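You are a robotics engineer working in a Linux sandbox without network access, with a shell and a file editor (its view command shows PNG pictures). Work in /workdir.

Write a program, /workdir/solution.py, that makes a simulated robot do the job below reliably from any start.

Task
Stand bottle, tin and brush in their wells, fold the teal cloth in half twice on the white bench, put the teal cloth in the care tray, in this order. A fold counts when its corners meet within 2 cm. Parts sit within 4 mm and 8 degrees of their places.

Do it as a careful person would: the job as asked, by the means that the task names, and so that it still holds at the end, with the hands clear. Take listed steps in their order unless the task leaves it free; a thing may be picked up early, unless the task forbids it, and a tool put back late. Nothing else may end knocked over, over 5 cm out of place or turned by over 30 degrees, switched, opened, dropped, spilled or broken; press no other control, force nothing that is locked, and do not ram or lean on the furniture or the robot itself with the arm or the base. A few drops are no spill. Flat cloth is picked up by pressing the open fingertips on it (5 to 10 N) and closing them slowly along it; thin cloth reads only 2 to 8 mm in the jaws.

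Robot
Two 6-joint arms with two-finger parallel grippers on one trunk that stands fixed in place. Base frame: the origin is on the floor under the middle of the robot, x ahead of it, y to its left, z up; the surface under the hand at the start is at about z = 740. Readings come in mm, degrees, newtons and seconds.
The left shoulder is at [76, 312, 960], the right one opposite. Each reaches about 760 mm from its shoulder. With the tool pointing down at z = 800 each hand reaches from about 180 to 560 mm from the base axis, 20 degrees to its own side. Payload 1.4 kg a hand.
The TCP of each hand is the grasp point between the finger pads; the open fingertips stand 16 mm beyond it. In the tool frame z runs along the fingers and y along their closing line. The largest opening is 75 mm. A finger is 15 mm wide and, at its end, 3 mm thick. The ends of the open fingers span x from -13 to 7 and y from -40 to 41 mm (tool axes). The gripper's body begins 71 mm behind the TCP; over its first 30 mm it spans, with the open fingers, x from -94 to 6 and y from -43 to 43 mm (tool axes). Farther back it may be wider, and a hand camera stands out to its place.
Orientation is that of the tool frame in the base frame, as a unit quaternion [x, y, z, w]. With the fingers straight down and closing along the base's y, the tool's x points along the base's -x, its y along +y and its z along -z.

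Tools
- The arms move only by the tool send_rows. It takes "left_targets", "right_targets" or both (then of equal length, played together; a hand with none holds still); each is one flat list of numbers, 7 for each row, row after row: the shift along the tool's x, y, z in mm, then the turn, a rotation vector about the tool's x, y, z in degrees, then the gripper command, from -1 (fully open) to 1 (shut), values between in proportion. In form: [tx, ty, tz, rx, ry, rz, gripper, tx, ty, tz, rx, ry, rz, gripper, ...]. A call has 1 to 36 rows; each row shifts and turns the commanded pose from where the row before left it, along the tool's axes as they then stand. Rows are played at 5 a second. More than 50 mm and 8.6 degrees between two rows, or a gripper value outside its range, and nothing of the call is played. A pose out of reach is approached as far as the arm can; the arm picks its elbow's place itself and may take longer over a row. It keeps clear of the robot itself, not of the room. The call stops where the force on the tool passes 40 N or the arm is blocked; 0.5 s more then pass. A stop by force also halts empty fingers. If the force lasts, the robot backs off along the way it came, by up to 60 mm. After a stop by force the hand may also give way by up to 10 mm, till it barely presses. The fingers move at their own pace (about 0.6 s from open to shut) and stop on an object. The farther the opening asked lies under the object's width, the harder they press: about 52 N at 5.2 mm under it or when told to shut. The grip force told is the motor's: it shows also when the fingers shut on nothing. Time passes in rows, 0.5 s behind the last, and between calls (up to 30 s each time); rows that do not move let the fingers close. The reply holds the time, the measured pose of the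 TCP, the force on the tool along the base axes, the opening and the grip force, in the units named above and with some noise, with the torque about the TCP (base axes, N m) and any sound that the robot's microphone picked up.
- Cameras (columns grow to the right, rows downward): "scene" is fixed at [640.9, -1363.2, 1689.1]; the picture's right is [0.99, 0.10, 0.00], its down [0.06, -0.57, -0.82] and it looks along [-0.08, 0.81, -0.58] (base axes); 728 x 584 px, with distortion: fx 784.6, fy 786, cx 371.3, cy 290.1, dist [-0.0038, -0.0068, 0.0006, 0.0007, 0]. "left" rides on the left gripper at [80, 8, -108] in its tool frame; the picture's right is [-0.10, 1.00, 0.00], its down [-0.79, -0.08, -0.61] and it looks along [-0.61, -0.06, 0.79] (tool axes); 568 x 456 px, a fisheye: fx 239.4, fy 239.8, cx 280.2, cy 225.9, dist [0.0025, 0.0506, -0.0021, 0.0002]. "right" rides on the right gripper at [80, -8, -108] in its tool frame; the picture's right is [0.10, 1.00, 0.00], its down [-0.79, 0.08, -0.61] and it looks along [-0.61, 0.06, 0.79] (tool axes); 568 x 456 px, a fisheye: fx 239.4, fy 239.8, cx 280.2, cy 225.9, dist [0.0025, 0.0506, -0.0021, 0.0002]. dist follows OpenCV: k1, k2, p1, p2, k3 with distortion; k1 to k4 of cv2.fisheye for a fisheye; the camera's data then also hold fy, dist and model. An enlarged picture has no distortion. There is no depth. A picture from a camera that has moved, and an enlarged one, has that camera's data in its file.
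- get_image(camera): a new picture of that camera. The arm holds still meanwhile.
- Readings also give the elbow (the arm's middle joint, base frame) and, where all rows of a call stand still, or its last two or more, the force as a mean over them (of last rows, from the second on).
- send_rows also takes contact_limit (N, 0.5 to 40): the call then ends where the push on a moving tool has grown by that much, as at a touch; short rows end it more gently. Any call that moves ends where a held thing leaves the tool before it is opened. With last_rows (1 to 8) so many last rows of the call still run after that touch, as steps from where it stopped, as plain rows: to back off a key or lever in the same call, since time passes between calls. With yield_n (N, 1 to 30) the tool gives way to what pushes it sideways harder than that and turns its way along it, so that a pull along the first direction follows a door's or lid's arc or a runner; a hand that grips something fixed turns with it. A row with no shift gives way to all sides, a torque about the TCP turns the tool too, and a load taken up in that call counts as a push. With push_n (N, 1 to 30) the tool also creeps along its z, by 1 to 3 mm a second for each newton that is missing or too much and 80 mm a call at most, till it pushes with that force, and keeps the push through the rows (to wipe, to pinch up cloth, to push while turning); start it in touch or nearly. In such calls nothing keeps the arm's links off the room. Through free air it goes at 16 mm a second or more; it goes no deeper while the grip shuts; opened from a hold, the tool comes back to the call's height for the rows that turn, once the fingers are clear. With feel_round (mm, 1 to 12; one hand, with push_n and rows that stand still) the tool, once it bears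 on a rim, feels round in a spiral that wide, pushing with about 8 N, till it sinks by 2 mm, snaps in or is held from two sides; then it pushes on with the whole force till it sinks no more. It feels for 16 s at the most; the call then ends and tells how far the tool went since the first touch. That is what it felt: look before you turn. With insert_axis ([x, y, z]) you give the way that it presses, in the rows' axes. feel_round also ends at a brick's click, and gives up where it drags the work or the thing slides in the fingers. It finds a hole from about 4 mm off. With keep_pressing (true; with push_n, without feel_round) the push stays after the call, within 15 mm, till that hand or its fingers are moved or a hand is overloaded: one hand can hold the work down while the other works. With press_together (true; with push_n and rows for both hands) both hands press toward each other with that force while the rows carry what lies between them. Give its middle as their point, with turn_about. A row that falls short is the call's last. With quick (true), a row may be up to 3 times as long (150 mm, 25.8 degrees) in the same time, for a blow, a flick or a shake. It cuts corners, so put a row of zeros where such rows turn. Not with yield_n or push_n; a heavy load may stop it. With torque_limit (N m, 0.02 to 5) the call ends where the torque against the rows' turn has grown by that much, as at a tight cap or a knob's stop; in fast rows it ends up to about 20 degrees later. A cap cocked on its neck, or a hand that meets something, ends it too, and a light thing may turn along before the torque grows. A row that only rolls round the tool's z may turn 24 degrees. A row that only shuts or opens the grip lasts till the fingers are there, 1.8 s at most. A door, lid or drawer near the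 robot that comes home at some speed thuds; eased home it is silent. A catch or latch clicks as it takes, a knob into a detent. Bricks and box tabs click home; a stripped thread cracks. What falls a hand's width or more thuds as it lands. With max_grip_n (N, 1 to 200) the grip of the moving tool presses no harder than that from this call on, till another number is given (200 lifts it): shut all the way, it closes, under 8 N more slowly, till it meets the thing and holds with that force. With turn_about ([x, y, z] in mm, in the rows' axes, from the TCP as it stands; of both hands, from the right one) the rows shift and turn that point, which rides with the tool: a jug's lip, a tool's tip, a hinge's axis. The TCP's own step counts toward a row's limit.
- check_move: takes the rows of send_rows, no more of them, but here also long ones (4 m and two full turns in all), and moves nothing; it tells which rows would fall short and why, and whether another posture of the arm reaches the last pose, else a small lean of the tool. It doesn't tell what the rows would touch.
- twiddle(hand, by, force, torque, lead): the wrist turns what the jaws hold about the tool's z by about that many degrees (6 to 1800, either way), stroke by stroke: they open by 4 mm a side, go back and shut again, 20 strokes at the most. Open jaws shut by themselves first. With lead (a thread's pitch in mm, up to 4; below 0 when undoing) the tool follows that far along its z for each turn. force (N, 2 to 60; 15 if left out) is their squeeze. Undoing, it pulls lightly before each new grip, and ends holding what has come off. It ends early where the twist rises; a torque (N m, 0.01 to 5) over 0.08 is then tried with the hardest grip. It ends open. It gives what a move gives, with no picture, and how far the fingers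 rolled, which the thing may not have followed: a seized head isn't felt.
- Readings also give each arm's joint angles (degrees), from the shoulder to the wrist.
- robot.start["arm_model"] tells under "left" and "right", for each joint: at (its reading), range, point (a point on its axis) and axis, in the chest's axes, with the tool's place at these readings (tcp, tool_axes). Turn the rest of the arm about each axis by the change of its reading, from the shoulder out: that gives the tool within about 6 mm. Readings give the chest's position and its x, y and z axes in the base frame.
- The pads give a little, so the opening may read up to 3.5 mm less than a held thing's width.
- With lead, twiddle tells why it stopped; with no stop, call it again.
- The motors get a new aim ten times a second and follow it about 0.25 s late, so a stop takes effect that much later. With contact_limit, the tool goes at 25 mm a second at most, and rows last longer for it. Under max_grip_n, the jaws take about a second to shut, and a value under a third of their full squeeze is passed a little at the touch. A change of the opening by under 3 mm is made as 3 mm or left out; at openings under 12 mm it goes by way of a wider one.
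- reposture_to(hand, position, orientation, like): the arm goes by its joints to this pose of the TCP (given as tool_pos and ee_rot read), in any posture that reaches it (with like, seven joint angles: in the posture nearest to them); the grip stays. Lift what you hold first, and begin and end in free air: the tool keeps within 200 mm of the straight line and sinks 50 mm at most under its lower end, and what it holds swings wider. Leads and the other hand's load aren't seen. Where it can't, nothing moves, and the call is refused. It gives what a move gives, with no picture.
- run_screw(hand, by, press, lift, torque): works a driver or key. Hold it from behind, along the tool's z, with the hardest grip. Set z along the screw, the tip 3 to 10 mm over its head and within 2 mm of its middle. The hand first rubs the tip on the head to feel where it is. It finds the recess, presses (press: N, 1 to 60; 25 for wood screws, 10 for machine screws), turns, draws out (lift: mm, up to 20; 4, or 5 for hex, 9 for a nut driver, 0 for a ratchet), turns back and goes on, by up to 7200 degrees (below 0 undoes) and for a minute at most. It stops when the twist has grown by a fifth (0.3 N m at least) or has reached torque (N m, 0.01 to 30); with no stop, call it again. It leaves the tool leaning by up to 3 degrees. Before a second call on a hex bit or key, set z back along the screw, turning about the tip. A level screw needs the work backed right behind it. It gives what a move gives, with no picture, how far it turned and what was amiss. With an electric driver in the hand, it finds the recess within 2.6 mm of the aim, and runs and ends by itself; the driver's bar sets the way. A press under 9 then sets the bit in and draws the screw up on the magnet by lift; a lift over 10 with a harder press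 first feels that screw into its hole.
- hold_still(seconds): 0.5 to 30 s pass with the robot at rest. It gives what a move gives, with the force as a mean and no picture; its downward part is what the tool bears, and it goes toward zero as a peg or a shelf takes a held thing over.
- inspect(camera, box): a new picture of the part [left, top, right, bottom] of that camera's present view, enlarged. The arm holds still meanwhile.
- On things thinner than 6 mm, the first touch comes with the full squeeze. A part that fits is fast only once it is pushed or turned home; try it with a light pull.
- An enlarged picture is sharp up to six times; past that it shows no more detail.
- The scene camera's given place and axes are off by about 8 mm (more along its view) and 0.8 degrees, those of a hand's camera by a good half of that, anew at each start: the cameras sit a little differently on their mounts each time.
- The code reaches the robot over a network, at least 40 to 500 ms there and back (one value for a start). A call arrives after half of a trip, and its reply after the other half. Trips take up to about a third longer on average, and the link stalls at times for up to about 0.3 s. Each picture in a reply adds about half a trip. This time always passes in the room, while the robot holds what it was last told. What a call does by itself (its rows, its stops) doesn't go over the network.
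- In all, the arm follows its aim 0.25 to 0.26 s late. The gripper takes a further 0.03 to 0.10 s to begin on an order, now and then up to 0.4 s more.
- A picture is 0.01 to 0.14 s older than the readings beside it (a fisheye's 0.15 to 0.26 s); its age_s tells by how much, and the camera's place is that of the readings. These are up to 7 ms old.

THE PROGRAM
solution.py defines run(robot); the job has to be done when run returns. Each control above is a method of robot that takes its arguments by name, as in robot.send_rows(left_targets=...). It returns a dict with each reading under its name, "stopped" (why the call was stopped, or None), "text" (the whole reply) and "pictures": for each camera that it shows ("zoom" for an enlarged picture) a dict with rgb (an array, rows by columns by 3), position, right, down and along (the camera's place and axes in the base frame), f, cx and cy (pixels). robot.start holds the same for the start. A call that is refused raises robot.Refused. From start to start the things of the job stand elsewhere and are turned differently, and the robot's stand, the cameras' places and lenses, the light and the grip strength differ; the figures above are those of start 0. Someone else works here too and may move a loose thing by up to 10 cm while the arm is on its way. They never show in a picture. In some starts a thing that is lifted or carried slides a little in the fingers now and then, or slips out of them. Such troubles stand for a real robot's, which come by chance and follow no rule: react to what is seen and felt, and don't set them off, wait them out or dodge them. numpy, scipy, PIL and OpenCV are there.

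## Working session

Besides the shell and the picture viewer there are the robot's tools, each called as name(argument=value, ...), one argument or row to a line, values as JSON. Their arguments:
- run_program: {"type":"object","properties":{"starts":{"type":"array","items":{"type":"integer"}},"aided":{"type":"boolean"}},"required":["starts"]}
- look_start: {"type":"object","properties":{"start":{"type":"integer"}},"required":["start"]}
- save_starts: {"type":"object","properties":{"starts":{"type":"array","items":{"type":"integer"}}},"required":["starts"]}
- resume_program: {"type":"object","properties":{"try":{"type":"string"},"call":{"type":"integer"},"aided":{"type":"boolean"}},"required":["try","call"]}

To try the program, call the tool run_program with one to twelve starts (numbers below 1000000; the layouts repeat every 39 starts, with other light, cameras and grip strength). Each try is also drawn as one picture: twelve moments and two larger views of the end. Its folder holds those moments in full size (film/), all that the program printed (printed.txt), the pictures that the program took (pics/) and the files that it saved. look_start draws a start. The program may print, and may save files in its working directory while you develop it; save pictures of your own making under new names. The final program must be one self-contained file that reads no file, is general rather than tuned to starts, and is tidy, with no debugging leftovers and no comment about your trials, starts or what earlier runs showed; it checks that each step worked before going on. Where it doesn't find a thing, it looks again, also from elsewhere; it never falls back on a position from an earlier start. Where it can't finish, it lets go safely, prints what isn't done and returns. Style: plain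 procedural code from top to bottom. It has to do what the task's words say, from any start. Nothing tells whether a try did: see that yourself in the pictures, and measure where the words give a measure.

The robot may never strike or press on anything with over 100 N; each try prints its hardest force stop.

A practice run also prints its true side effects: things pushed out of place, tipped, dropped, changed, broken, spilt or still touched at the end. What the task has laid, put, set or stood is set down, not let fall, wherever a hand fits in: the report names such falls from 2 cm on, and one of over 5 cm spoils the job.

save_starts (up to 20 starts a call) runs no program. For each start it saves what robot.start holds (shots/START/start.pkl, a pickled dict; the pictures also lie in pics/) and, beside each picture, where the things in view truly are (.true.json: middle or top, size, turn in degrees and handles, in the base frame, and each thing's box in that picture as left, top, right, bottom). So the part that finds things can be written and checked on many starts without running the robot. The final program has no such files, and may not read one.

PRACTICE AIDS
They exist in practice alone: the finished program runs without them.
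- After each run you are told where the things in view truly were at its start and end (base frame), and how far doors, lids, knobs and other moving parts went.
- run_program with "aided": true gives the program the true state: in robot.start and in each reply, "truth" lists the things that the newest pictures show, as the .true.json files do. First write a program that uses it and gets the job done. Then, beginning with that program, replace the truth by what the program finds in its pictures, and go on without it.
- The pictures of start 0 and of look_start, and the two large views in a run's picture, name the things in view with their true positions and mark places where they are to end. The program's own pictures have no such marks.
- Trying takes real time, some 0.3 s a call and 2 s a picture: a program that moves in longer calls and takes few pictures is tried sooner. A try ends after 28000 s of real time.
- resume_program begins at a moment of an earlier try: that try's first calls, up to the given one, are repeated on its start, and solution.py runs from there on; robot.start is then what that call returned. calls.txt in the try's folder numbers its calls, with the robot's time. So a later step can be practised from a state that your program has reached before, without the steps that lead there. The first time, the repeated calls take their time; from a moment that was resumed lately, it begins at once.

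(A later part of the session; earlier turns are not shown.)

```bash
cd /workdir; cat src/b_move.py src/c_see.py
```

```text
# ---------------------------------------------------------------- moving

def note(reply):
    if 'left_tool_pos' in reply:
        S['last'] = reply
    return reply


def reading(side):
    r = S['last']
    return np.array(r[side + '_tool_pos'], float), Rot.from_quat(r[side + '_ee_rot']).as_matrix()


def where(side):
    return true_pose(side, reading(side))


def width(side):
    return S['last'][side + '_gripper_width']


def force(side):
    return np.array(S['last'][side + '_contact_force'], float)


def grip_for(opening):
    return float(np.clip(1 - opening / 37.5, -1, 1))


def begin(robot):
    S.clear()
    note(robot.start)
    S['errors'] = {s: np.zeros(16) for s in SIDES}
    S['sightings'] = {s: [] for s in SIDES}
    S['tips'] = {s: [] for s in SIDES}
    S['aim'] = {s: reading(s) for s in SIDES}
    S['grip'] = {s: grip_for(width(s)) if S['last'][s + '_grasp_force'] < 3 else 1.0 for s in SIDES}


def play(robot, paths, **options):
    """Plays rows (reading's place, axes, grip) on one hand or both. Gives why they ended early, or None."""
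    n = max(len(rows) for rows in paths.values())
    paths = {s: rows + rows[-1:] * (n - len(rows)) for s, rows in paths.items()}
    for first in range(0, n, 36):
        targets = {}
        for s, rows in paths.items():
            p, R = S['aim'][s]
            flat = []
            for p1, R1, g in rows[first:first + 36]:
                flat += [*(R.T @ (p1 - p)), *vec_of(R.T @ R1), g]
                p, R = p1, R1
            targets[s + '_targets'] = [round(float(x), 4) for x in flat]
            S['aim'][s], S['grip'][s] = (p, R), g
        why = note(robot.send_rows(**targets, **options))['stopped']
        log_play(paths, options)  #DEV
        if not why and 'push_n' not in options and any(norm(reading(s)[0] - S['aim'][s][0]) > 30 for s in paths):
            why = 'fell short'
        if why or 'push_n' in options:
            take_up(paths)
        if why:
            return why
    return None


def take_up(sides, share=1.0):
    """Draws what the hands are believed to be told toward what they read."""
    for s in sides:
        (p, R), (p1, R1) = S['aim'][s], reading(s)
        S['aim'][s] = p + share * (p1 - p), R @ rotv(share * vec_of(R.T @ R1))


def row_count(a, b, step, turn):
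    return max(norm(b[0] - a[0]) / step, norm(vec_of(a[1].T @ b[1])) / turn)


def straight(a, b, n):
    v = vec_of(a[1].T @ b[1])
    return [(a[0] + (b[0] - a[0]) * k / n, a[1] @ rotv(v * k / n)) for k in range(1, n + 1)]


def by_joints(side, a, b, step, turn):
    qa, qb = joints_for(side, *a)[0], joints_for(side, *b)[0]
    fine = [pose_for(side, qa + (qb - qa) * k / 30) for k in range(31)]
    n = max(1, int(np.ceil(30 * max(row_count(u, v, step, turn) for u, v in zip(fine, fine[1:])))))
    return [pose_for(side, qa + (qb - qa) * k / n) for k in range(1, n + 1)]


def move(robot, goals, step=25.0, turn=7.0, **options):
    """Takes the hands on straight lines through their poses, in step with each other."""
    goals = {s: [reading_for(s, pose) for pose in (g if isinstance(g, list) else [g])] for s, g in goals.items()}
    here = {s: S['aim'][s] for s in goals}
    paths = {s: [] for s in goals}
    for k in range(max(len(g) for g in goals.values())):
        there = {s: g[min(k, len(g) - 1)] for s, g in goals.items()}
        n = max(1, int(np.ceil(max(row_count(here[s], there[s], step, turn) for s in goals))))
        for s in goals:
            paths[s] += [(*pose, S['grip'][s]) for pose in straight(here[s], there[s], n)]
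        here = there
    return play(robot, paths, **options)


def travel(robot, goals, step=40.0, turn=8.0):
    """Takes the hands through free air by their joints, never much below the lower end of a leg."""
    paths = {}
    for s, g in goals.items():
        here, paths[s] = S['aim'][s], []
        for pose in g if isinstance(g, list) else [g]:
            there = reading_for(s, pose)
            floor = min(here[0][2], there[0][2])
            for p, R in by_joints(s, here, there, 0.9 * step, turn)[:-1]:
                for z in np.arange(floor, p[2], -5.0):
                    if joints_for(s, at(p, z), R)[1] > 0:
                        p = at(p, z)
                        break
                paths[s].append((p, R))
            paths[s].append(there)
            here = there
        rows, here = [], S['aim'][s]
        for pose in paths[s]:
            rows += straight(here, pose, max(1, int(np.ceil(row_count(here, pose, 49.0, 8.5)))))
            here = pose
        paths[s] = [(*pose, S['grip'][s]) for pose in rows]
    why = play(robot, paths)
    take_up(goals, 0.3)
    return why


def nudge(robot, shifts, step=10.0, **options):
    """Shifts the hands by so much from what they were last told."""
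    n = max(1, int(np.ceil(max(norm(d) for d in shifts.values()) / step)))
    paths = {s: [(S['aim'][s][0] + d * k / n, S['aim'][s][1], S['grip'][s]) for k in range(1, n + 1)] for s, d in shifts.items()}
    return play(robot, paths, **options)


def settle(robot, goals, within=0.8, tries=4):
    """Corrects the hands till they have truly got to their poses."""
    for _ in range(tries):
        paths = {}
        for s, pose in goals.items():
            (p, R), (p1, R1), (p0, R0) = reading_for(s, pose), reading(s), S['aim'][s]
            if norm(p - p1) > within or norm(vec_of(R @ R1.T)) > within:
                there = p0 + 0.9 * (p - p1), rotv(0.7 * vec_of(R @ R1.T)) @ R0
                n = max(1, int(np.ceil(row_count((p0, R0), there, 10.0, 4.0))))
                paths[s] = [(*x, S['grip'][s]) for x in straight((p0, R0), there, n)]
        if not paths or play(robot, paths):
            break


def set_grip(robot, sides, opening, rows=1, **options):
    g = grip_for(opening)
    paths = {s: [(*S['aim'][s], S['grip'][s] + (g - S['grip'][s]) * k / rows) for k in range(1, rows + 1)] for s in sides}
    return play(robot, paths, **options)


def wait(robot, sides, rows=1, **options):
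    return play(robot, {s: [(*S['aim'][s], S['grip'][s])] * rows for s in sides}, **options)


# ---------------------------------------------------------------- cameras and edges

def axes_of(cam):
    return np.array([cam['right'], cam['down'], cam['along']])


def placed(cam, position, axes):
    return {**cam, 'position': position, 'right': axes[0], 'down': axes[1], 'along': axes[2]}


def moved(cam, x):
    """The camera shifted by x[:3] and turned by x[3:6]."""
    return placed(cam, cam['position'] + x[:3], axes_of(cam) @ rotv(x[3:6]).T)


def project(cam, points):
    d = (np.asarray(points, float) - cam['position']) @ axes_of(cam).T
    if cam.get('model') == 'fisheye':
        rho = np.maximum(norm(d[..., :2]), 1e-9)
        t = np.arctan2(rho, d[..., 2])
        xy = d[..., :2] * (t * np.polyval([*cam['dist'][::-1], 1], t * t) / rho)[..., None]
    else:
        xy = d[..., :2] / np.maximum(d[..., 2:], 1.0)
        if cam.get('dist') is not None:
            k1, k2, p1, p2, k3 = cam['dist']
            x, y = np.clip(xy[..., 0], -1, 1), np.clip(xy[..., 1], -1, 1)
            r2 = x * x + y * y
            g = r2 * (k1 + r2 * (k2 + r2 * k3))
            xy = xy + np.stack([x * g + 2 * p1 * x * y + p2 * (r2 + 2 * x * x), y * g + p1 * (r2 + 2 * y * y) + 2 * p2 * x * y], -1)
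    return xy * [cam['f'], cam.get('fy', cam['f'])] + [cam['cx'], cam['cy']]


def rays(cam, uv):
    xy = (np.asarray(uv, float) - [cam['cx'], cam['cy']]) / [cam['f'], cam.get('fy', cam['f'])]
    if cam.get('model') == 'fisheye':
        rho = np.maximum(norm(xy), 1e-9)
        t = rho
        for _ in range(12):
            t = (t + rho / np.polyval([*cam['dist'][::-1], 1], t * t)) / 2
        d = np.concatenate([xy * (np.sin(t) / rho)[..., None], np.cos(t)[..., None]], -1)
    else:
        if cam.get('dist') is not None:
            xy = cv2.undistortPoints(xy.reshape(-1, 1, 2), np.eye(3), np.asarray(cam['dist'], float)).reshape(xy.shape)
        d = np.concatenate([xy, np.ones_like(xy[..., :1])], -1)
    return unit(d @ axes_of(cam))


def on_level(cam, uv, z):
    d = rays(cam, uv)
    return cam['position'] + d * ((z - cam['position'][2]) / np.minimum(d[..., 2:], -0.02))


def in_view(cam, uv, margin=4):
    h, w = cam['rgb'].shape[:2]
    ok = (uv[..., 0] > margin) & (uv[..., 0] < w - 1 - margin) & (uv[..., 1] > margin) & (uv[..., 1] < h - 1 - margin)
    return ok & (norm(uv - [cam['cx'], cam['cy']]) < 272) if cam.get('model') == 'fisheye' else ok


def sample(image, uv):
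    uv = np.asarray(uv, np.float32)
    flat = uv.ndim == 2
    uv = uv[:, None] if flat else uv
    out = cv2.remap(image, uv[..., 0].copy(), uv[..., 1].copy(), cv2.INTER_LINEAR)
    return out[:, 0] if flat else out


def level_grid(centre, half, res):
    """Points on the level of centre; columns run along x and rows along y."""
    gx, gy = np.meshgrid(np.arange(-half[0], half[0] + res / 2, res), np.arange(-half[1], half[1] + res / 2, res))
    return np.stack([gx, gy, 0 * gx], -1) + centre


def colours(cam, blur=0.8):
    """The picture with the white of the bench scaled to one."""
    key = 'colours%g' % blur
    if key not in cam:
        rgb = cv2.GaussianBlur(cam['rgb'].astype(np.float32), (0, 0), blur)
        some = rgb[::4, ::4].reshape(-1, 3)
        pale = some[some.min(1) > 0.68 * some.max(1)]
        pale = pale if len(pale) > 50 else some
        light = pale.sum(1)
        white = np.median(pale[(light >= np.percentile(light, 85)) & (light <= np.percentile(light, 98))], 0)
        cam[key] = rgb / np.maximum(white, 1).astype(np.float32)
    return cam[key]


def tealness(c):
    r, g, b = c[..., 0], c[..., 1], c[..., 2]
    return np.minimum(g - r, 2 * (g - b) + 0.4 * g) / (g + 0.1)


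def edge_search(cam, image, points, tangents, inward, reach, sigma=1.0):
    """Looks across a model's edges for the steepest rise of image inward. Gives pixels, their normals and the rises."""
    uv = project(cam, points)
    t = unit(project(cam, points + tangents) - uv)
    n = np.stack([-t[:, 1], t[:, 0]], -1)
    n *= np.where(np.sum((project(cam, points + inward) - uv) * n, 1) < 0, -1, 1)[:, None]
    steps = np.arange(-reach - 3, reach + 3.1, 0.5)
    rise = 2 * gaussian_filter1d(sample(image, uv[:, None] + steps[None, :, None] * n[:, None]), 2 * sigma, axis=1, order=1)
    k, i = np.argmax(rise[:, 6:-6], 1) + 6, np.arange(len(uv))
    a, b, c = rise[i, k - 1], rise[i, k], rise[i, k + 1]
    hits = uv + (steps[k] + 0.25 * np.clip((a - c) / np.minimum(a - 2 * b + c, -1e-9), -1, 1))[:, None] * n
    return hits, n, b * (in_view(cam, hits) & (b >= a) & (b >= c))


def rounded_box(hx, hy, r, step):
    """Points round a level rectangle with round corners, and their inward normals."""
    points, inward = [], []
    for k, (sx, sy) in enumerate([(1, 1), (-1, 1), (-1, -1), (1, -1)]):
        centre = np.array([sx * (hx - r), sy * (hy - r), 0.0])
        for a in np.linspace(0, 90, max(2, int(1.6 * r / step)), endpoint=False):
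            points.append(centre + r * along(90 * k + a))
            inward.append(-along(90 * k + a))
        for s in np.arange(0, 2 * ((hy if k % 2 else hx) - r), step):
            points.append(centre + r * along(90 * k + 90) + s * along(90 * k + 180))
            inward.append(-along(90 * k + 90))
    return np.array(points), np.array(inward)


def as_mounted(side, cam, pose, errors):
    """The hand's camera where it truly is, from where it is told to be with the hand reading pose."""
    p, R = true_pose(side, pose, errors)
    turn = R @ pose[1].T
    return placed(cam, p + turn @ (cam['position'] - pose[0]) + R @ errors[10:13], axes_of(cam) @ (rotv(R @ errors[13:16]) @ turn).T)


def picture(robot, name, box=None):
    """A new picture of a camera, or of a part of its view, with the camera where it truly is."""
    if box is None:
        told = note(robot.get_image(camera=name))['pictures'][name]
    else:
        told = note(robot.inspect(camera=name, box=box))['pictures']['zoom']
    told = {k: np.asarray(v, float) if k in ('position', 'right', 'down', 'along') else v for k, v in told.items()}
    if name == 'scene':
        cam = moved(told, S.get('scene_error', np.zeros(6)))
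    else:
        cam = as_mounted(name, told, reading(name), S['errors'][name])
        cam.update(side=name, reading=reading(name), hand=where(name), opening=width(name))
    cam['told'] = {k: v for k, v in told.items() if k != 'rgb'}
    if box is None:
        S[name + '_view'] = cam
    log_picture(name, cam)  #DEV
    return cam


def close_up(robot, name, points):
    """An enlarged picture that takes in these points."""
    cam = S[name + '_view']
    if name != 'scene':
        cam = as_mounted(name, cam['told'], cam['reading'], S['errors'][name])
        p, R = true_pose(name, S[name + '_view']['reading'])
        points = (np.asarray(points) - where(name)[0]) @ where(name)[1] @ R.T + p
    h, w = S[name + '_view']['rgb'].shape[:2]
    uv = project(cam, points)
    low = np.clip(uv.min(0) - 4, 0, [w - 41, h - 41])
    high = np.clip(uv.max(0) + 4, low + 40, [w - 1, h - 1])
    return picture(robot, name, [int(low[0]), int(low[1]), int(high[0]), int(high[1])])


def around(centre, half, height=0.0):
    return np.array([[sx * half, sy * half, z] for sx in (-1, 1) for sy in (-1, 1) for z in (0, height)]) + centre
```

```bash
cd /workdir; cat src/d_survey.py
```

```text
# ---------------------------------------------------------------- the cloth and the tray in pictures

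CLOTH_SIDE = 343.0
CLOTH_LEVEL = BENCH + 1.5
TRAY_HALF = (145.0, 111.0)
TRAY_FLOOR = BENCH + 4.0
# For each well: its middle along and across the tray, its rim's height over the bench, its outer half sizes and corner radius.
WELLS = {'bottle': (110.0, 81.5, 24.0, 25.0, 25.0, 25.0),
         'tin': (110.0, 23.5, 17.0, 29.0, 29.0, 29.0),
         'brush': (110.0, -58.0, 18.0, 19.4, 44.4, 2.5)}


def in_tray(tray, points):
    """Points given along, across and over the tray (x, y, yaw), in the base frame."""
    return np.asarray(points, float) @ rotv([0, 0, tray[2]]).T + at(tray, BENCH)


def tray_edges():
    """Points on the tray's top edge and on the wells' rims, their inward normals, and which belong to rims."""
    points, inward = rounded_box(*TRAY_HALF, 12.0, 5.0)
    parts = [(points + 23.0 * UP, inward, np.zeros(len(points), bool))]
    for x, y, z, hx, hy, r in WELLS.values():
        points, inward = rounded_box(hx, hy, r, 3.0)
        parts.append((points + [x, y, z], inward, np.ones(len(points), bool)))
    return [np.concatenate(column) for column in zip(*parts)]


def tray_hits(cam, tray, reach, rims=True):
    """The tray's edges as found in a picture: model points, pixels and normals."""
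    local, inward, rim = tray_edges()
    points, inward = in_tray(tray, local), inward @ rotv([0, 0, tray[2]]).T
    tangents = np.cross(inward, UP)
    light = colours(cam).mean(2)
    hits, n, rise = edge_search(cam, -light, points, tangents, inward, reach)
    ok = ~rim & (rise > 0.04) & (np.sum(unit(cam['position'] - points) * inward, 1) > 0.1)
    ok &= (sample(light, hits - 3 * n) > 0.5) & (sample(light, hits + 3 * n) < 0.7)
    if rims:
        rim_hits, rim_n, rise = edge_search(cam, light, points, tangents, inward, reach)
        hits[rim], n[rim] = rim_hits[rim], rim_n[rim]
        ok |= rim & (rise > 0.012) & (sample(light, rim_hits + 3 * rim_n) < 0.8)
    ok &= ~behind_hand(cam, hits)
    return local[ok], hits[ok], n[ok], rim[ok]


def spot_tray(cam):
    """The tray as the grey rectangle with bench all round it: x, y and yaw, or None."""
    res = 4.0
    grid = level_grid(np.array([520.0, 0.0, BENCH + 14]), (480, 760), res)
    c = sample(colours(cam), project(cam, grid))
    light, teal = c.mean(2), tealness(c) > 0.2
    grey = (light > 0.08) & (light < 0.62) & (np.ptp(c, axis=2) < 0.45 * c.max(2)) & ~teal
    bench = (light > 0.62) | teal
    patch = level_grid(np.zeros(3), (220, 220), res)
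    best = (0.0, None)
    for yaw in range(-90, 90, 5):
        d = np.max(np.abs(patch @ rotv([0, 0, yaw]))[..., :2] - TRAY_HALF, axis=2)
        inside, ring = (d < -4).astype(np.float32), ((d > 6) & (d < 34)).astype(np.float32)
        score = cv2.filter2D(grey.astype(np.float32), -1, inside / inside.sum(), borderType=cv2.BORDER_CONSTANT)
        score *= cv2.filter2D(bench.astype(np.float32), -1, ring / ring.sum(), borderType=cv2.BORDER_CONSTANT)
        k = np.unravel_index(np.argmax(score), score.shape)
        if score[k] > best[0]:
            best = score[k], np.array([*grid[k][:2], yaw])
    return best[1] if best[0] > 0.5 else None


def fit_tray(cam, tray, reaches):
    """The tray's place fitted to its edges, and how many points on the wells' rims agree with it."""
    start, agree = np.array(tray, float), 0
    for reach in reaches:
        local, hits, n, rim = tray_hits(cam, tray, reach, rims=reach < 6)
        if len(local) < 20:
            return tray, 0
        fit = least_squares(lambda x: np.r_[np.sum((project(cam, in_tray(x, local)) - hits) * n, 1), (x - start) / 20],
                            tray, loss='cauchy', f_scale=max(0.7, reach / 5))
        tray, agree = fit.x, int(np.sum(rim & (np.abs(fit.fun[:-3]) < 1.5)))
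    return tray, agree


def cloth_mask(cam):
    """The largest teal patch of a picture."""
    mask = cv2.morphologyEx((tealness(colours(cam)) > 0.22).astype(np.uint8), cv2.MORPH_OPEN, np.ones((3, 3)))
    count, labels, stats, _ = cv2.connectedComponentsWithStats(mask)
    return labels == 1 + np.argmax(stats[1:, cv2.CC_STAT_AREA]) if count > 1 else mask > 0


def cloth_rim(cam, step=2.0):
    """Evenly spaced points counterclockwise round the cloth as seen, and which of them lie against bare bench."""
    contours = cv2.findContours(cloth_mask(cam).astype(np.uint8), cv2.RETR_EXTERNAL, cv2.CHAIN_APPROX_NONE)[0]
    if not contours or max(len(c) for c in contours) < 60:
        return np.zeros((0, 3)), np.zeros(0, bool)
    uv = gaussian_filter1d(max(contours, key=len)[:, 0].astype(float), 1.2, axis=0, mode='wrap')
    points = on_level(cam, uv, CLOTH_LEVEL)
    if cv2.contourArea(points[:, :2].astype(np.float32), True) < 0:
        points = points[::-1]
    run = np.r_[0, np.cumsum(norm(np.diff(points, axis=0)))]
    marks = np.linspace(0, run[-1], int(np.clip(run[-1] / step, 20, 3000)), endpoint=False)
    points = np.stack([np.interp(marks, run, points[:, i]) for i in range(3)], -1)
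    hits, n, ok = cloth_hits(cam, points, rim_tangents(points), 3)
    return np.where(ok[:, None], on_level(cam, hits, CLOTH_LEVEL), points), ok


def rim_tangents(points):
    return unit(np.roll(points, -2, 0) - np.roll(points, 2, 0))


def cloth_hits(cam, points, tangents, reach):
    c = colours(cam)
    hits, n, rise = edge_search(cam, -c[..., 0], points, tangents, np.cross(UP, tangents), reach)
    inner, outer = sample(c, hits + 4 * n), sample(c, hits - 4 * n)
    return hits, n, (rise > 0.03) & (tealness(inner) > 0.2) & (tealness(outer) < 0.12) & (outer[:, 0] > 0.42)


def rim_corner(points, ok, toward):
    """The cloth's corner that stands out most in this direction, and whether both its edges are in plain view."""
    k = int(np.argmax(points @ toward))
    lines, seen = [], True
    for sense in (-1, 1):
        span = (k + sense * np.arange(2, 11)) % len(points)
        mid = points[span, :2].mean(0)
        normal = np.linalg.svd(points[span, :2] - mid)[2][1]
        lines.append([*normal, normal @ mid])
        seen &= bool(ok[span].mean() > 0.6)
    lines = np.array(lines)
    if abs(np.linalg.det(lines[:, :2])) > 0.5:
        corner = at(np.linalg.solve(lines[:, :2], lines[:, 2]), CLOTH_LEVEL)
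        if norm(corner - points[k]) < 6:
            return corner, seen
    return points[k], False


def rim_corners(points, ok):
    """The four corners (near left, near right, far right, far left) and which of them are in plain view."""
    yaw = wrap(cv2.minAreaRect(points[:, :2].astype(np.float32))[2], 90)
    found = [rim_corner(points, ok, along(yaw + a)) for a in (135, -135, -45, 45)]
    return np.array([f[0] for f in found]), np.array([f[1] for f in found])


def side_lengths(corners):
    return norm(corners - np.roll(corners, -1, 0))


def hides(side, pose, points):
    """How far the arm keeps off the scene camera's lines of sight to these points."""
    eye = S['scene_view']['position']
    joints = np.vstack([links(side, joints_for(side, *pose)[0]), pose[0]])
    body = np.concatenate([np.linspace(a, b, 6) for a, b in zip(joints, joints[1:])]) - eye
    return norm(np.cross(body[:, None], unit(points - eye)[None])).min() - 60


def park_pose(side, points):
    """A pose high over the near edge of the bench at which the arm hides the least of these points."""
    poses = [(at(arm_base(side) + r * along(-SIGN[side] * a), 1000.0), tool(-SIGN[side] * a))
             for r in (190, 260) for a in ((0, -25, 25) if side == 'left' else (0, -25, -50, -75, 25))]
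    return max(poses, key=lambda pose: min(hides(side, pose, points), 30) + 0.01 * (pose[0][0] - abs(pose[0][1] - arm_base(side)[1])))


def park(robot, sides, points):
    return travel(robot, {s: park_pose(s, points) for s in sides})


def bench_points():
    return level_grid(np.array([480.0, 30.0, BENCH]), (240, 480), 60).reshape(-1, 3)


def survey(robot):
    """Finds the tray and the open cloth, and rights the scene camera by their sizes. Gives whether it did."""
    cam = picture(robot, 'scene')
    tray = spot_tray(cam)
    rim, ok = cloth_rim(cam)
    if tray is None or len(rim) < 300:
        return False
    cloth_cam = close_up(robot, 'scene', np.r_[rim + [15, 15, 0], rim - [15, 15, 0]])
    tray_cam = close_up(robot, 'scene', around(at(tray, BENCH), 170, 24))
    corners, seen = rim_corners(*cloth_rim(cloth_cam))
    if not seen.all() or np.abs(side_lengths(corners) - CLOTH_SIDE).max() > 40:
        return False
    corner_pixels, tray_pixel = project(cloth_cam, corners), project(cam, at(tray, BENCH + 14))

    def cloth_misfit(x):
        lengths = side_lengths(on_level(moved(cloth_cam['told'], x), corner_pixels, CLOTH_LEVEL))
        return np.r_[(lengths - CLOTH_SIDE) / 1.2, x[:3] / 8, x[3:6] / 0.5]
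    x = least_squares(cloth_misfit, np.zeros(6), loss='soft_l1').x
    tray[:2] = on_level(moved(cam['told'], x), tray_pixel, BENCH + 14)[:2]
    fits = [fit_tray(moved({**tray_cam, **tray_cam['told']}, x), tray + [0, 0, turn], (24, 12, 8, 5, 3)) for turn in (0, 180)]
    tray, agree = max(fits, key=lambda f: f[1])
    if agree < 30:
        return False
    x = np.r_[x, tray]
    for reach in (5, 3):
        local, hits, n, _ = tray_hits(moved({**tray_cam, **tray_cam['told']}, x), x[6:], reach)
        x = least_squares(lambda x: np.r_[cloth_misfit(x), np.sum((project(moved(tray_cam['told'], x), in_tray(x[6:], local)) - hits) * n, 1) / 2],
                          x, loss='soft_l1').x
    log('survey', agree, x, cloth_misfit(x)[:4])  #DEV
    S['scene_error'], S['tray'] = x[:6], x[6:]
    S['scene_view'] = moved({**cam, **cam['told']}, x)
    rim, ok = cloth_rim(moved({**cloth_cam, **cloth_cam['told']}, x))
    S['corners'] = rim_corners(rim, ok)[0]
    ok &= cKDTree(S['corners']).query(rim)[0] > 7
    S['outline'] = rim[ok], rim_tangents(rim)[ok]
    return True


# ---------------------------------------------------------------- fitting the errors of the arms

FINGERTIPS = np.array([[5.5, -39.15, 16.0], [5.5, 40.35, 16.0]])


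def finger_points(opening):
    """Corner points of each finger in the tool frame."""
    shape = np.array([[6, 0, 16], [6, 3.5, 16], [-9, 0, 16], [-9, 3.5, 16], [7, 0, 0], [7, 9, 0], [-20, 0, -2], [-20, 9, -2],
                      [7, 0, -58], [7, 27, -52], [-62, 0, -58], [-62, 27, -52]], float)
    return [(shape + [0, opening / 2, 0]) * [1, sense, 1] for sense in (-1, 1)]


def hand_mask(cam):
    """The part of a hand's picture that the hand itself may cover."""
    if 'hand_mask' not in cam:
        mask = np.zeros(cam['rgb'].shape[:2], np.uint8)
        p, R = cam['hand']
        body = np.array([[x, y, z] for x in (-94, 7) for y in (-46, 46) for z in (-58, -100)], float)
        for part in (*finger_points(cam['opening']), body):
            edges = (part[:, None, None] + (part[None, :, None] - part[:, None, None]) * np.linspace(0, 1, 6)[:, None]).reshape(-1, 3)
            edges = edges[(edges @ R.T + p - cam['position']) @ cam['along'] > 10]
            cv2.fillConvexPoly(mask, cv2.convexHull(np.round(project(cam, edges @ R.T + p)).astype(np.int32)), 1)
        size = 2 * int(cam['f'] / 100) + 1
        cam['hand_mask'] = cv2.dilate(mask, np.ones((size, size)))
    return cam['hand_mask']


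def behind_hand(cam, uv):
    return sample(hand_mask(cam), uv) > 0 if 'hand' in cam else np.zeros(len(uv), bool)


def spot_fingertip(cam, guess):
    """The pixel of the point of a dark finger that stands up into the picture near guess, or None."""
    uv = np.stack(np.meshgrid(np.arange(-30, 30, 0.25), np.arange(-34, 34, 0.25)), -1) + guess
    light = cv2.GaussianBlur(cam['rgb'].max(2).astype(np.float32), (0, 0), 0.6)
    patch = cv2.remap(light, uv[..., 0].astype(np.float32), uv[..., 1].astype(np.float32), cv2.INTER_CUBIC)
    dark, bright = np.percentile(patch[-30:], 8), np.median(patch[:100])
    labels = cv2.connectedComponents((patch < (dark + bright) / 2).astype(np.uint8))[1]
    if bright < 2.2 * dark or not labels[-1].any():
        return None
    finger = labels == np.bincount(labels[-1][labels[-1] > 0]).argmax()
    top = np.nonzero(finger.any(1))[0][0]
    if not (8 < top < 225 and 18 < finger[top + 12].sum() < 34 and 42 < finger[top + 40].sum() < 60):
        return None
    return np.array([uv[top + 6][finger[top + 6], 0].mean(), uv[top, 0, 1]])


def sight(cam, rough):
    """The camera's pose from the cloth's outline and the tray in its picture, with its weight; None where they don't show."""
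    points, tangents = S['outline']
    spread = np.array([25, 25, 15, 4, 4, 4.0])
    x = np.zeros(6)
    if rough:
        rim, ok = cloth_rim(cam, 8.0)
        if ok.sum() < 30:
            return None
        uv, tree = project(cam, rim[ok]), cKDTree(points)
        for scale in (25, 8, 3):
            x = least_squares(lambda x: np.r_[tree.query(on_level(moved(cam, x), uv, CLOTH_LEVEL))[0], x / spread],
                              x, loss='cauchy', f_scale=scale, x_scale=spread, diff_step=None, max_nfev=40).x
    for reach in (8, 4, 2):
        now = moved(cam, x)
        hits, n, ok = cloth_hits(now, points[::2], tangents[::2], reach)
        model, hits, n = points[::2][ok], hits[ok], n[ok]
        if reach < 8:
            now['hand_mask'] = hand_mask(cam)
            local, more, more_n, _ = tray_hits(now, S['tray'], reach, rims=False)
            model, hits, n = np.r_[model, in_tray(S['tray'], local)], np.r_[hits, more], np.r_[n, more_n]
        if len(model) < 70:
            return None
        fit = least_squares(lambda x: np.r_[np.sum((project(moved(cam, x), model) - hits) * n, 1), x / spread],
                            x, loss='cauchy', f_scale=max(0.5, reach / 5))
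        x = fit.x
    if np.median(np.abs(fit.fun[:-6])) > 0.45:
        return None
    doubt = np.linalg.inv(fit.jac.T @ fit.jac) * 1.5 + np.diag([0.9, 0.9, 0.9, 0.17, 0.17, 0.17]) ** 2
    seen = moved(cam, x)
    return seen['position'], axes_of(seen), np.linalg.inv(np.linalg.cholesky(doubt))


def learn(cam):
    """Adds what a hand's picture tells of that arm's errors and fits them anew. Gives the picture with the camera righted."""
    side = cam['side']
    if cam['opening'] > 74:
        p, R = cam['reading']
        for tip in FINGERTIPS:
            uv = spot_fingertip(cam, project(cam['told'], p + R @ tip))
            if uv is not None:
                S['tips'][side].append((tip, rays(cam['told'], uv) @ axes_of(cam['told']).T))
    seen = sight(cam, len(S['sightings'][side]) < 3) if 'outline' in S else None
    if seen:
        S['sightings'][side].append((cam['told'], cam['reading'], *seen))

    def misfit(errors):
        out = [errors / ERROR_SPREAD]
        for told, pose, position, axes, weight in S['sightings'][side]:
            model = as_mounted(side, told, pose, errors)
            out.append(weight @ np.r_[position - model['position'], vec_of(axes.T @ axes_of(model))])
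        mounted = as_mounted(side, cam['told'], cam['reading'], errors)
        p, R = true_pose(side, cam['reading'], errors)
        out += [(unit(axes_of(mounted) @ (p + R @ tip - mounted['position'])) - ray)[:2] / 0.004 for tip, ray in S['tips'][side][:12]]
        return np.concatenate(out)
    S['errors'][side] = least_squares(misfit, S['errors'][side], loss='soft_l1', f_scale=2.0, x_scale=ERROR_SPREAD, max_nfev=12).x
    righted = as_mounted(side, {**cam, **cam['told']}, cam['reading'], S['errors'][side])
    righted.pop('hand_mask', None)
    righted['hand'] = true_pose(side, cam['reading'])
    log_learn(cam, righted, seen)  #DEV
    return righted


def calibrate(robot, side):
    """Looks at the cloth from several postures of one arm. Gives whether enough of them told where the hand is."""
    middle, s = S['corners'].mean(0), SIGN[side]
    far = at(S['tray'], 0) + [40, 40, 0] if side == 'right' else middle + [20, 230, 0]
    views = [(middle + [-110, 110 * s, 0], -25 * s, 0), (middle + [-70, -20 * s, 0], -10 * s, 30),
             (middle + [-130, 170 * s, 0], -95 * s, 0), (far, -50 * s, 15), (middle + [-120, 30 * s, 0], 45 * s, 0)]
    for place, yaw, pitch in views:
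        travel(robot, {side: leaned(side, (at(place, BENCH + 175), tool(yaw, pitch)), 8)})
        wait(robot, [side])
        learn(picture(robot, side))
    return len(S['sightings'][side]) >= 3
```

```bash
cd /workdir; cat src/f_cloth.py src/y_dev.py dev/m_common.py dev/m7h.py dev/m7.py dev/m6h.py dev/lib.py
```

```text
# ---------------------------------------------------------------- handling the cloth

def tips_at(side, point, yaw, tilt=0.0, room=3.0):
    """The pose with the fingers' ends at point and their closing line across yaw, leaning about that line as the reach asks."""
    for pitch in sorted(range(-40, 51, 2), key=abs):
        R = tool(yaw, pitch, tilt)
        end = np.array([5.5 if pitch > 0 else -8.0 if pitch < 0 else -1.0, 0.0, 16.0])
        pose = point - R @ end, R
        if room_at(side, pose) >= room:
            return pose
    return None


def raised(pose, by):
    return pose[0] + by * UP, pose[1]


def squeeze(side):
    return S['last'][side + '_grasp_force']


def has_cloth(side):
    return width(side) > 0.6 and squeeze(side) > 20


def pinch(robot, poses, inward, opening=44.0, push=9.0, follow=1.0):
    """Presses the fingertips on the cloth's edge and closes them along it, the inner one staying where it pins the layers."""
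    sides = list(poses)
    set_grip(robot, sides, opening)
    move(robot, {s: raised(poses[s], 4) for s in sides}, step=15)
    settle(robot, {s: raised(poses[s], 4) for s in sides}, 0.7, 3)
    wait(robot, sides, 7, push_n=push)
    log('pressed', [(np.round(where(s)[0] - poses[s][0], 1), np.round(vec_of(poses[s][1].T @ where(s)[1]), 1)) for s in sides])  #DEV
    gaps = [*np.linspace(opening, 12, int((opening - 12) / 3.3) + 1)[1:], 0.0]
    play(robot, {s: [(S['aim'][s][0] + inward[s] * (follow * (opening - max(gap, 3)) / 2 + 0.15 * k), S['aim'][s][1], grip_for(gap))
                     for k, gap in enumerate(gaps, 1)] for s in sides}, push_n=push)
    for _ in range(3):
        if all(squeeze(s) > 30 and width(s) < 12 for s in sides):
            break
        set_grip(robot, sides, 0, 1, push_n=push)


def edge_near(cam, guess, inward, half=14.0):
    """The point of the cloth's outline across from guess, or None."""
    rim, ok = cloth_rim(cam)
    d = rim[ok] - guess
    across, deep = d @ np.cross(UP, inward), d @ inward
    near = (np.abs(across) < half) & (np.abs(deep) < 45) & (np.cross(UP, rim_tangents(rim)[ok]) @ inward > 0.8)
    return at(guess + inward * np.median(deep[near]), CLOTH_LEVEL) if near.sum() >= 4 else None


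def corner_near(cam, guess, toward, within=60.0):
    """The cloth's corner near guess as a picture shows it, or None."""
    rim, ok = cloth_rim(cam)
    near = norm(rim - guess) < within
    if near.sum() < 20:
        return None
    first = np.argmin(near) if not near.all() else 0
    rim, ok, near = (np.roll(a, -first, 0) for a in (rim, ok, near))
    corner, seen = rim_corner(rim[near], ok[near], toward)
    return corner if seen else None


def fingertips(side):
    p, R = where(side)
    return p + 16 * R[:, 2], R


def carry(robot, tracks, step=16.0):
    """Takes the fingertips through their poses, the hands leaning no more than their reach asks."""
    rows = {s: [] for s in tracks}
    here = {s: true_pose(s, S['aim'][s]) for s in tracks}
    here = {s: (p + 16 * R[:, 2], R) for s, (p, R) in here.items()}
    for there in zip(*tracks.values()):
        there = dict(zip(tracks, there))
        n = max(1, int(np.ceil(max(row_count(here[s], there[s], step, 4.0) for s in tracks))))
        for s in tracks:
            rows[s] += straight(here[s], there[s], n)
        here = there
    goals = {}
    for s, poses in rows.items():
        def leaning(p, R, lean):
            R = rotv(-along(heading(p - arm_base(s)) + 90) * lean) @ R
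            return p - 16 * R[:, 2], R
        need = np.array([next((a for a in range(0, 52, 2) if room_at(s, leaning(p, R, a)) >= 3), 0) for p, R in poses])
        k = np.arange(len(need))
        need = np.max(need[None] - 2.5 * np.abs(k[:, None] - k[None]), axis=1)
        goals[s] = [leaning(p, R, a) for (p, R), a in zip(poses, need)]
    return move(robot, goals, step=45.0, turn=8.0)


# ---- dev helpers
import time, pickle
DEV = {'log': open('log.txt', 'w'), 'pics': [], 'snaps': [], 't0': time.time()}
np.set_printoptions(suppress=True, precision=1, linewidth=200)


def log(*a):
    print(*a, file=DEV['log'], flush=True)


def say(*a):
    print(*a); log(*a)


def note(reply):
    if 'left_tool_pos' in reply:
        S['last'] = reply
    if 'truth' in reply:
        DEV['truth'] = reply['truth']
    DEV['calls'] = DEV.get('calls', -1) + 1
    return reply


def log_play(paths, options):
    r = S['last']
    for s in paths:
        p, R = reading(s)
        log(f"  #{DEV['calls']} t{r['t']} {s[0]} n{len(paths[s])} p{where(s)[0]} d{p - S['aim'][s][0]} dR{vec_of(R @ S['aim'][s][1].T)} F{force(s)} w{width(s)} g{r[s + '_grasp_force']}", options or '', r['stopped'] or '')
    extra = [l for l in r['text'].split('\n') if not l.startswith(('left_', 'right_', 'chest', 't:', 'right joints', 'left joints', 'stopped'))]
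    if extra: log('     TEXT', extra)


def log_picture(name, cam):
    DEV['pics'].append((DEV['calls'], name, {k: v for k, v in cam.items() if k != 'rgb'}, {t['name'] + ('_top' if 'top' in t else ''): t for t in DEV.get('truth', [])}))
    log(f"  #{DEV['calls']} picture {name}", 'zoom' if 'model' not in cam else '')


def log_learn(cam, righted, seen):
    side = cam['side']
    if seen:
        log('  learn', side, 'before', seen[0] - cam['position'], vec_of(seen[1].T @ axes_of(cam)), 'after', seen[0] - righted['position'], vec_of(seen[1].T @ axes_of(righted)), 'tips', len(S['tips'][side]), S['errors'][side])
    else:
        log('  learn', side, 'nothing')


def truth(name, key='centre'):
    for t in DEV.get('truth', []):
        if name in t['name'] and key in t:
            return t


def snap(robot, centre, half):
    DEV['snaps'].append(close_up(robot, 'scene', around(np.array(centre, float), half))['rgb'])


def hand_snap(robot, side):
    DEV['snaps'].append(picture(robot, side)['rgb'])


def tip_snap(robot, side):
    DEV['snaps'].append(picture(robot, side, [184, 130, 384, 290])['rgb'])


def sheet(cols=5, w=340, name='sheet.png'):
    ims = []
    for i in DEV['snaps']:
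        k = min(w / i.shape[1], w * .8 / i.shape[0]); im = np.zeros((int(w * .8), w, 3), np.uint8)
        j = cv2.resize(i[:, :, ::-1], (int(i.shape[1] * k), int(i.shape[0] * k)), interpolation=cv2.INTER_AREA)
        im[:j.shape[0], :j.shape[1]] = j[:im.shape[0], :im.shape[1]]; cv2.putText(im, str(len(ims)), (4, 18), 0, .6, (0, 0, 255), 2); ims.append(im)
    while len(ims) % cols: ims.append(ims[0] * 0)
    if ims: cv2.imwrite(name, np.vstack([np.hstack(ims[i:i + cols]) for i in range(0, len(ims), cols)]))


def true_corners(tag='', out=None):
    t = truth('cloth')
    if not t: return None
    c = np.array(t['own_corners'])
    (out or log)(tag, 'CLOTH', c.astype(int).tolist(), 'top', t['top_z'], 'open', t['lies_open'], 'd03 %.0f d12 %.0f d01 %.0f d23 %.0f d02 %.0f d13 %.0f' % tuple(norm(c[i] - c[j]) for i, j in ((0, 3), (1, 2), (0, 1), (2, 3), (0, 2), (1, 3))))
    return c


def plain_state():
    return {k: v for k, v in S.items() if k != 'last'}


def finish_dev():
    sheet()
    pickle.dump({'pics': DEV['pics'], 'S': plain_state()}, open('dev.pkl', 'wb'))
    log('real time', time.time() - DEV['t0'])


def dev_setup(robot):
    begin(robot)
    picture(robot, 'scene')
    park(robot, SIDES, bench_points())
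    assert survey(robot)
    c = np.array(truth('cloth')['own_corners'])[:, :2]; m = S['corners'][:, :2]
    a = c - c.mean(0); b = m - m.mean(0)
    ang = np.degrees(np.arctan2(np.sum(a[:, 0] * b[:, 1] - a[:, 1] * b[:, 0]), np.sum(a * b)))
    S['T'] = (rotv([0, 0, ang]), at(c.mean(0), 0), at(m.mean(0), 0))
    for s in SIDES:
        calibrate(robot, s)
        park(robot, [s], bench_points())


def mine(p):
    R, a, b = S['T']
    return (np.asarray(p, float) - a) @ R.T + b


def tc(tag='', out=None):
    t = truth('cloth')
    c = mine(t['own_corners'])
    (out or log)(tag, 'CLOTH', c.astype(int).tolist(), 'top', t['top_z'], 'open', t['lies_open'], 'd03 %.0f d12 %.0f d01 %.0f d23 %.0f d02 %.0f d13 %.0f' % tuple(norm(c[i] - c[j]) for i, j in ((0, 3), (1, 2), (0, 1), (2, 3), (0, 2), (1, 3))))
    return c


def start_no():
    import os, re
    m = re.search(r'start(\d+)', os.getcwd())
    return int(m.group(1)) if m else -1


def grab(robot, edges, w, push, tilt, out=4.0, first=False, look=True):
    """edges: side -> (point, inward, yaw)"""
    def pose_of(s, p):
        _, inward, yaw = edges[s]
        return tips_at(s, at(p, CLOTH_LEVEL) + inward * (w / 2 - out), yaw, tilt * np.sign(along(yaw + 90) @ inward))
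    poses = {s: pose_of(s, e[0]) for s, e in edges.items()}
    travel(robot, {s: ([leaned(s, (at(poses[s][0], 930), poses[s][1]))] if first else []) + [leaned(s, raised(poses[s], 45))] for s in edges})
    for s, e in edges.items():
        p = edge_near(picture(robot, s), e[0], e[1], 9)
        log('edge seen', None if p is None else p - e[0])
        if p is not None: poses[s] = pose_of(s, p)
    pinch(robot, poses, {s: e[1] for s, e in edges.items()}, w, push)
    for s in edges: S.setdefault('bite', {})[s] = (where(s)[0] - poses[s][0]) @ edges[s][1] + w / 2 - out
    log('widths', [width(s) for s in edges], 'bite', S['bite'])
    return poses


def lift_off(robot, sides, by=32):
    nudge(robot, {s: by * UP for s in sides}, step=8); take_up(sides)



def fold1(robot, w=40, pat=True):
    picture(robot, 'scene')
    c = tc('start')
    tray = S['tray']
    X = max(470, min(tray[0] - 145, c[:2, 0].min()) + 175)
    yc = max(tray[1] + 111 + 172 + 50, c[:, 1].mean())
    base = heading(c[3] + c[2] - c[0] - c[1])
    grab(robot, {s: (c[k] + along(base - SIGN[s] * 90) * 10, along(base), base - SIGN[s] * 90) for s, k in (('left', 0), ('right', 1))}, w, 9, 1.5, first=True)
    lift_off(robot, SIDES)
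    log('w1', [width(s) for s in SIDES])
    tips = {s: fingertips(s)[0] for s in SIDES}
    half = norm(tips['left'] - tips['right']) / 2 - 1
    up = {s: tool(-SIGN[s] * 90) for s in SIDES}
    x0 = (tips['left'][0] + tips['right'][0]) / 2
    carry(robot, {s: [(np.array([(x0 + X - 250) / 2, yc + SIGN[s] * half, BENCH + 80]), up[s]), (np.array([X - 250, yc + SIGN[s] * half, BENCH + 120]), up[s])] for s in SIDES})
    picture(robot, 'scene')
    c = tc('dragged'); log('X', X, 'yc', yc)
    u = np.cross(unit(c[3] - c[2]), UP); u[2] = 0; base = heading(u)
    mid = (c[2] + c[3]) / 2
    b = w - 3
    carry(robot, {s: [(at(mid + u * (a - b) + along(base + 90) * SIGN[s] * half, BENCH + h), tool(base - SIGN[s] * 90)) for a, h in ((-155, 136), (-85, 104), (-29, 52), (-4, 16), (0, 7))] for s in SIDES})
    at_release = {s: fingertips(s)[0] for s in SIDES}
    set_grip(robot, SIDES, 24)
    carry(robot, {s: [(at(at_release[s] + u * (b + 5), BENCH + 9), fingertips(s)[1])] for s in SIDES}, 6)
    if pat:
        wait(robot, SIDES, 5, push_n=2)
    nudge(robot, {s: 70 * UP for s in SIDES}, step=12); take_up(SIDES)
    travel(robot, {'left': park_pose('left', bench_points())})
    picture(robot, 'right')
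    c = tc('fold1'); log('rel', c[0] - at_release['left'], c[1] - at_release['right'])
    return c


def fold2(robot, c, across=86, w=46, sweep='straight', path='high', crease=False, hend=11):
    s = 'right'; tray = S['tray']
    v = unit(at(c[3] - c[2], 0)); base = heading(v); n = along(base + 90)
    if crease:
        pose = tips_at(s, at(c[2] + n * 168 + v * 24, BENCH + 3), base - 90)
        travel(robot, {s: raised(pose, 45)}); set_grip(robot, [s], 30)
        move(robot, {s: raised(pose, 6)}); wait(robot, [s], 8, push_n=8); lift_off(robot, [s], 50)
    p = at(c[2] + n * across, CLOTH_LEVEL)
    grab(robot, {s: (p, v, base - 90)}, w, 10, 2.5)
    lift_off(robot, [s])
    log('w2', width(s))
    Y = max(tray[1] + 111 + 215, min(150, c[3][1]))
    tip = fingertips(s)[0]
    R = tool(base - 90)
    if path == 'high':
        carry(robot, {s: [(np.array([tip[0], (tip[1] + Y - 250) / 2, BENCH + 80]), R), (np.array([tip[0], Y - 250, BENCH + 120]), R)]})
        pts = ((-155, 136), (-85, 104), (-29, 52), (-4, hend + 8), (0, hend))
    else:
        carry(robot, {s: [(np.array([tip[0], Y - 290, BENCH + 45]), R), (np.array([tip[0], Y - 260, BENCH + 70]), R)]})
        pts = ((-155, 80), (-85, 65), (-29, 40), (-4, hend + 8), (0, hend))
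    picture(robot, s)
    c = tc('dragged2')
    mid = (c[0] + c[3]) / 2 + n * (across - 0)
    b = w - 10
    carry(robot, {s: [(at(mid + v * (a - b), BENCH + h), R) for a, h in pts]})
    snap(robot, mid - v * 86, 130)
    tc('down2'); rel, R = fingertips(s)
    set_grip(robot, [s], 24)
    z = BENCH + 12
    if sweep == 'diag':
        carry(robot, {s: [(at(rel + v * 20, z), R), (at(rel + v * (b + 10) + n * 75, z), R)]}, 6)
    else:
        carry(robot, {s: [(at(rel + v * (b + 8), z), R)]}, 6)
    if sweep == 'twice':
        a = rel - v * 50 + n * 5
        carry(robot, {s: [(at(rel + v * (b + 8), z + 45), R), (at(a, z + 45), R), (at(a, z - 1), R), (at(rel + v * (b + 10) + n * 80, z - 1), R)]}, 8)
    carry(robot, {s: [(at(fingertips(s)[0], z + 50), R)]})
    if sweep != 'none':
        a = at(mid - n * (across - 14) - v * 22, BENCH + 12)
        carry(robot, {s: [(raised((a, R), 45)), (a, R)]}); wait(robot, [s], 5, push_n=2); lift_off(robot, [s], 70)
    park(robot, [s], bench_points())
    snap(robot, mid - v * 86, 120)
    c = tc('fold2'); log('rel2', c[1] - rel, c[2] - rel)
    return c, v


def run(robot):
    try:
        dev_setup(robot)
        n = start_no(); k = n // 39 % 10
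        c = fold1(robot, 40)
        par = [dict(), dict(across=96, w=42), dict(across=88, w=42, sweep='diag'), dict(across=88, w=42, sweep='twice'), dict(crease=True),
               dict(across=92, w=36, sweep='diag'), dict(path='low'), dict(across=92, w=40, path='low', sweep='diag'), dict(across=90, w=42, hend=30), dict(across=100, w=36, crease=True)][k]
        log('PAR', par)
        c, v = fold2(robot, c, **par)
    finally:
        finish_dev()


def carry(robot, tracks, axes, step=18):
    goals = {}
    for s, pts in tracks.items():
        R0, R1 = axes[s]
        v = vec_of(R0.T @ R1)
        goals[s] = []
        for k, p in enumerate(pts):
            R = R0 @ rotv(v * min(1, (k + 1) / max(1, len(pts) - 2)))
            R = leaned(s, (p + 16 * UP, R))[1]
            R = leaned(s, (p - 16 * R[:, 2], R))[1]
            goals[s].append((p - 16 * R[:, 2], R))
    return move(robot, goals, step=step)




def grab(robot, edges, w, push, tilt, out=4.0, first=False, look=True):
    """edges: side -> (point, inward, yaw)"""
    def pose_of(s, p):
        _, inward, yaw = edges[s]
        return tips_at(s, at(p, CLOTH_LEVEL) + inward * (w / 2 - out), yaw, tilt * np.sign(along(yaw + 90) @ inward))
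    poses = {s: pose_of(s, e[0]) for s, e in edges.items()}
    travel(robot, {s: ([leaned(s, (at(poses[s][0], 930), poses[s][1]))] if first else []) + [leaned(s, raised(poses[s], 45))] for s in edges})
    for s, e in edges.items():
        p = edge_near(picture(robot, s), e[0], e[1], 9)
        log('edge seen', None if p is None else p - e[0])
        if p is not None: poses[s] = pose_of(s, p)
    pinch(robot, poses, {s: e[1] for s, e in edges.items()}, w, push)
    for s in edges: S.setdefault('bite', {})[s] = (where(s)[0] - poses[s][0]) @ edges[s][1] + w / 2 - out
    log('widths', [width(s) for s in edges], 'bite', S['bite'])
    return poses


def lift_off(robot, sides, by=32):
    nudge(robot, {s: by * UP for s in sides}, step=8); take_up(sides)


def fold1(robot, w=40, pat=False):
    picture(robot, 'scene')
    c = tc('start')
    tray = S['tray']
    X = max(470, min(tray[0] - 145, c[:2, 0].min()) + 175)
    yc = max(tray[1] + 111 + 172 + 50, c[:, 1].mean())
    base = heading(c[3] + c[2] - c[0] - c[1])
    grab(robot, {s: (c[k] + along(base - SIGN[s] * 90) * 10, along(base), base - SIGN[s] * 90) for s, k in (('left', 0), ('right', 1))}, w, 9, 1.5, first=True)
    lift_off(robot, SIDES)
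    say('w1', [width(s) for s in SIDES])
    tips = {s: where(s)[0] + 16 * where(s)[1][:, 2] for s in SIDES}
    half = norm(tips['left'] - tips['right']) / 2 - 1
    Rs = {s: where(s)[1] for s in SIDES}
    up = {s: tool(-SIGN[s] * 90) for s in SIDES}
    x0 = (tips['left'][0] + tips['right'][0]) / 2
    carry(robot, {s: [np.array([(x0 + X - 250) / 2, yc + SIGN[s] * half, BENCH + 80]), np.array([X - 250, yc + SIGN[s] * half, BENCH + 120])] for s in SIDES}, {s: (Rs[s], up[s]) for s in SIDES})
    picture(robot, 'scene')
    c = tc('dragged'); log('X', X, 'yc', yc)
    u = np.cross(unit(c[3] - c[2]), UP); u[2] = 0; base = heading(u)
    mid = (c[2] + c[3]) / 2
    end = {s: tool(base - SIGN[s] * 90) for s in SIDES}
    b = w - 2
    tracks = {s: [at(mid + u * (a - b) + along(base + 90) * SIGN[s] * half, BENCH + h) for a, h in ((-155, 136), (-85, 104), (-29, 52), (-4, 16), (0, 7))] for s in SIDES}
    carry(robot, tracks, {s: (up[s], end[s]) for s in SIDES})
    at_release = {s: where(s)[0] + 16 * where(s)[1][:, 2] for s in SIDES}
    set_grip(robot, SIDES, 24)
    nudge(robot, {s: u * (b + 2) + 1 * UP for s in SIDES}, step=6)
    if pat:
        nudge(robot, {s: -6 * UP for s in SIDES}, step=2); wait(robot, SIDES, 3)
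    nudge(robot, {s: 60 * UP for s in SIDES}, step=12)
    travel(robot, {'left': park_pose('left', bench_points())})
    travel(robot, {'right': leaned('right', (np.array([X - 150, yc - 330, 900]), tool(0)))})
    snap(robot, [X - 86, yc, 740], 180)
    c = tc('fold1', say); log('rel', c[0] - at_release['left'], c[1] - at_release['right'])
    return c


def fold2(robot, c, across=86, w=46, push=10, tilt=2.5, roll=0):
    s = 'right'; tray = S['tray']
    for attempt in range(3):
        v = unit(at(c[3] - c[2], 0)); base = heading(v)
        p = at(c[2] + along(base + 90) * across, CLOTH_LEVEL)
        grab(robot, {s: (p, v, base - 90)}, w, push, tilt)
        say('w2', width(s)); tip_snap(robot, s)
        if width(s) > 3.3: break
        lift_off(robot, [s], 18); set_grip(robot, [s], 30); lift_off(robot, [s], 40); picture(robot, 'scene'); c = tc('miss'); tilt += 1; w += 4
    lift_off(robot, [s])
    Y = max(tray[1] + 111 + 215, min(120, c[3][1]))
    tip = where(s)[0]
    R = tool(base - 90)
    carry(robot, {s: [np.array([tip[0], (tip[1] + Y - 250) / 2, BENCH + 80]), np.array([tip[0], Y - 250, BENCH + 120])]}, {s: (where(s)[1], R)})
    picture(robot, 'scene')
    c = tc('dragged2')
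    mid = (c[0] + c[3]) / 2 + along(base + 90) * across
    b = w - 5
    R1 = tool(base - 90, 0, -roll)
    carry(robot, {s: [at(mid + v * (a - b), BENCH + h) for a, h in ((-155, 136), (-85, 104), (-29, 52), (-4, 19), (0, 11))]}, {s: (R, R1)})
    snap(robot, mid - v * 86, 130)
    tc('down2'); rel = where(s)[0] + 16 * where(s)[1][:, 2]
    set_grip(robot, [s], 24)
    nudge(robot, {s: v * (b + 2) + 1 * UP}, step=6)
    nudge(robot, {s: 70 * UP - 25 * v}, step=12)
    park(robot, [s], bench_points())
    snap(robot, mid - v * 86, 120)
    c = tc('fold2', say); log('rel2', c[1] - rel, c[2] - rel)
    return c, v


def stow(robot, c, v, w=40, push=10, tilt=4, across=86):
    s = 'right'; base = heading(v)
    goal = in_tray(S['tray'], [-34, 0, 4])
    grab(robot, {s: (at(c.mean(0) + along(base + 90) * across - v * 172, CLOTH_LEVEL), v, base - 90)}, w, push, tilt, out=5)
    say('w3', width(s)); snap(robot, c.mean(0) + [-86, -86, 0], 130); tc('pinched')
    lift_off(robot, [s])
    R = tool(0); tip = where(s)[0]
    y = np.array([0, 1.0, 0])
    carry(robot, {s: [at(tip, BENCH + 55), np.array([goal[0], tip[1] - 30, BENCH + 70]), goal + 40 * y + 65 * UP]}, {s: (where(s)[1], R)}, step=14)
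    snap(robot, goal + 100 * y, 150)
    carry(robot, {s: [goal - (92 - w + 12) * y + 50 * UP, goal - (92 - w + 12) * y + 12 * UP]}, {s: (R, R)}, step=12)
    snap(robot, goal, 130)
    tc('in')
    set_grip(robot, [s], 24)
    nudge(robot, {s: 70 * UP}, step=12)
    park(robot, [s], bench_points())
    snap(robot, goal, 130)
    c = tc('tray', say); log('goal', goal, 'mid', mine(truth('cloth')['centre']))
import glob,os,json
_cwd=os.getcwd(); os.makedirs('/tmp/w',exist_ok=True); _src=''.join(open(f).read() for f in sorted(glob.glob('/workdir/src/[a-y]_*.py'))); os.chdir('/tmp/w'); open('/tmp/w/all.py','w').write(_src); exec(compile(_src,'/tmp/w/all.py','exec')); os.chdir(_cwd)
np.set_printoptions(suppress=True,precision=1,linewidth=200)
def load_run(d):
    D=pickle.load(open(d+'/dev.pkl','rb')); files=sorted(f for f in glob.glob(d+'/pics/*.png') if not os.path.basename(f).startswith('000'))
    out=[]
    for (n,name,cam,tr),f in zip(D['pics'],files):
        cam=dict(cam); cam['rgb']=cv2.imread(f)[:,:,::-1].copy(); cam['n']=n; cam['name']=name; cam['truth']=tr; cam['file']=f; out.append(cam)
    return out,D['S']
def show(ims,cols=3,w=500,name='/workdir/dev/last.png'):
    DEV['snaps']=ims; sheet(cols,w,name)
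def dots(im,uv,col=(255,0,0),r=1.0):
    for u,v in np.asarray(uv).reshape(-1,2):
        if abs(u)<1e4 and abs(v)<1e4: cv2.circle(im,(int(u*16),int(v*16)),int(r*16),col,-1,16,4)
    return im
```

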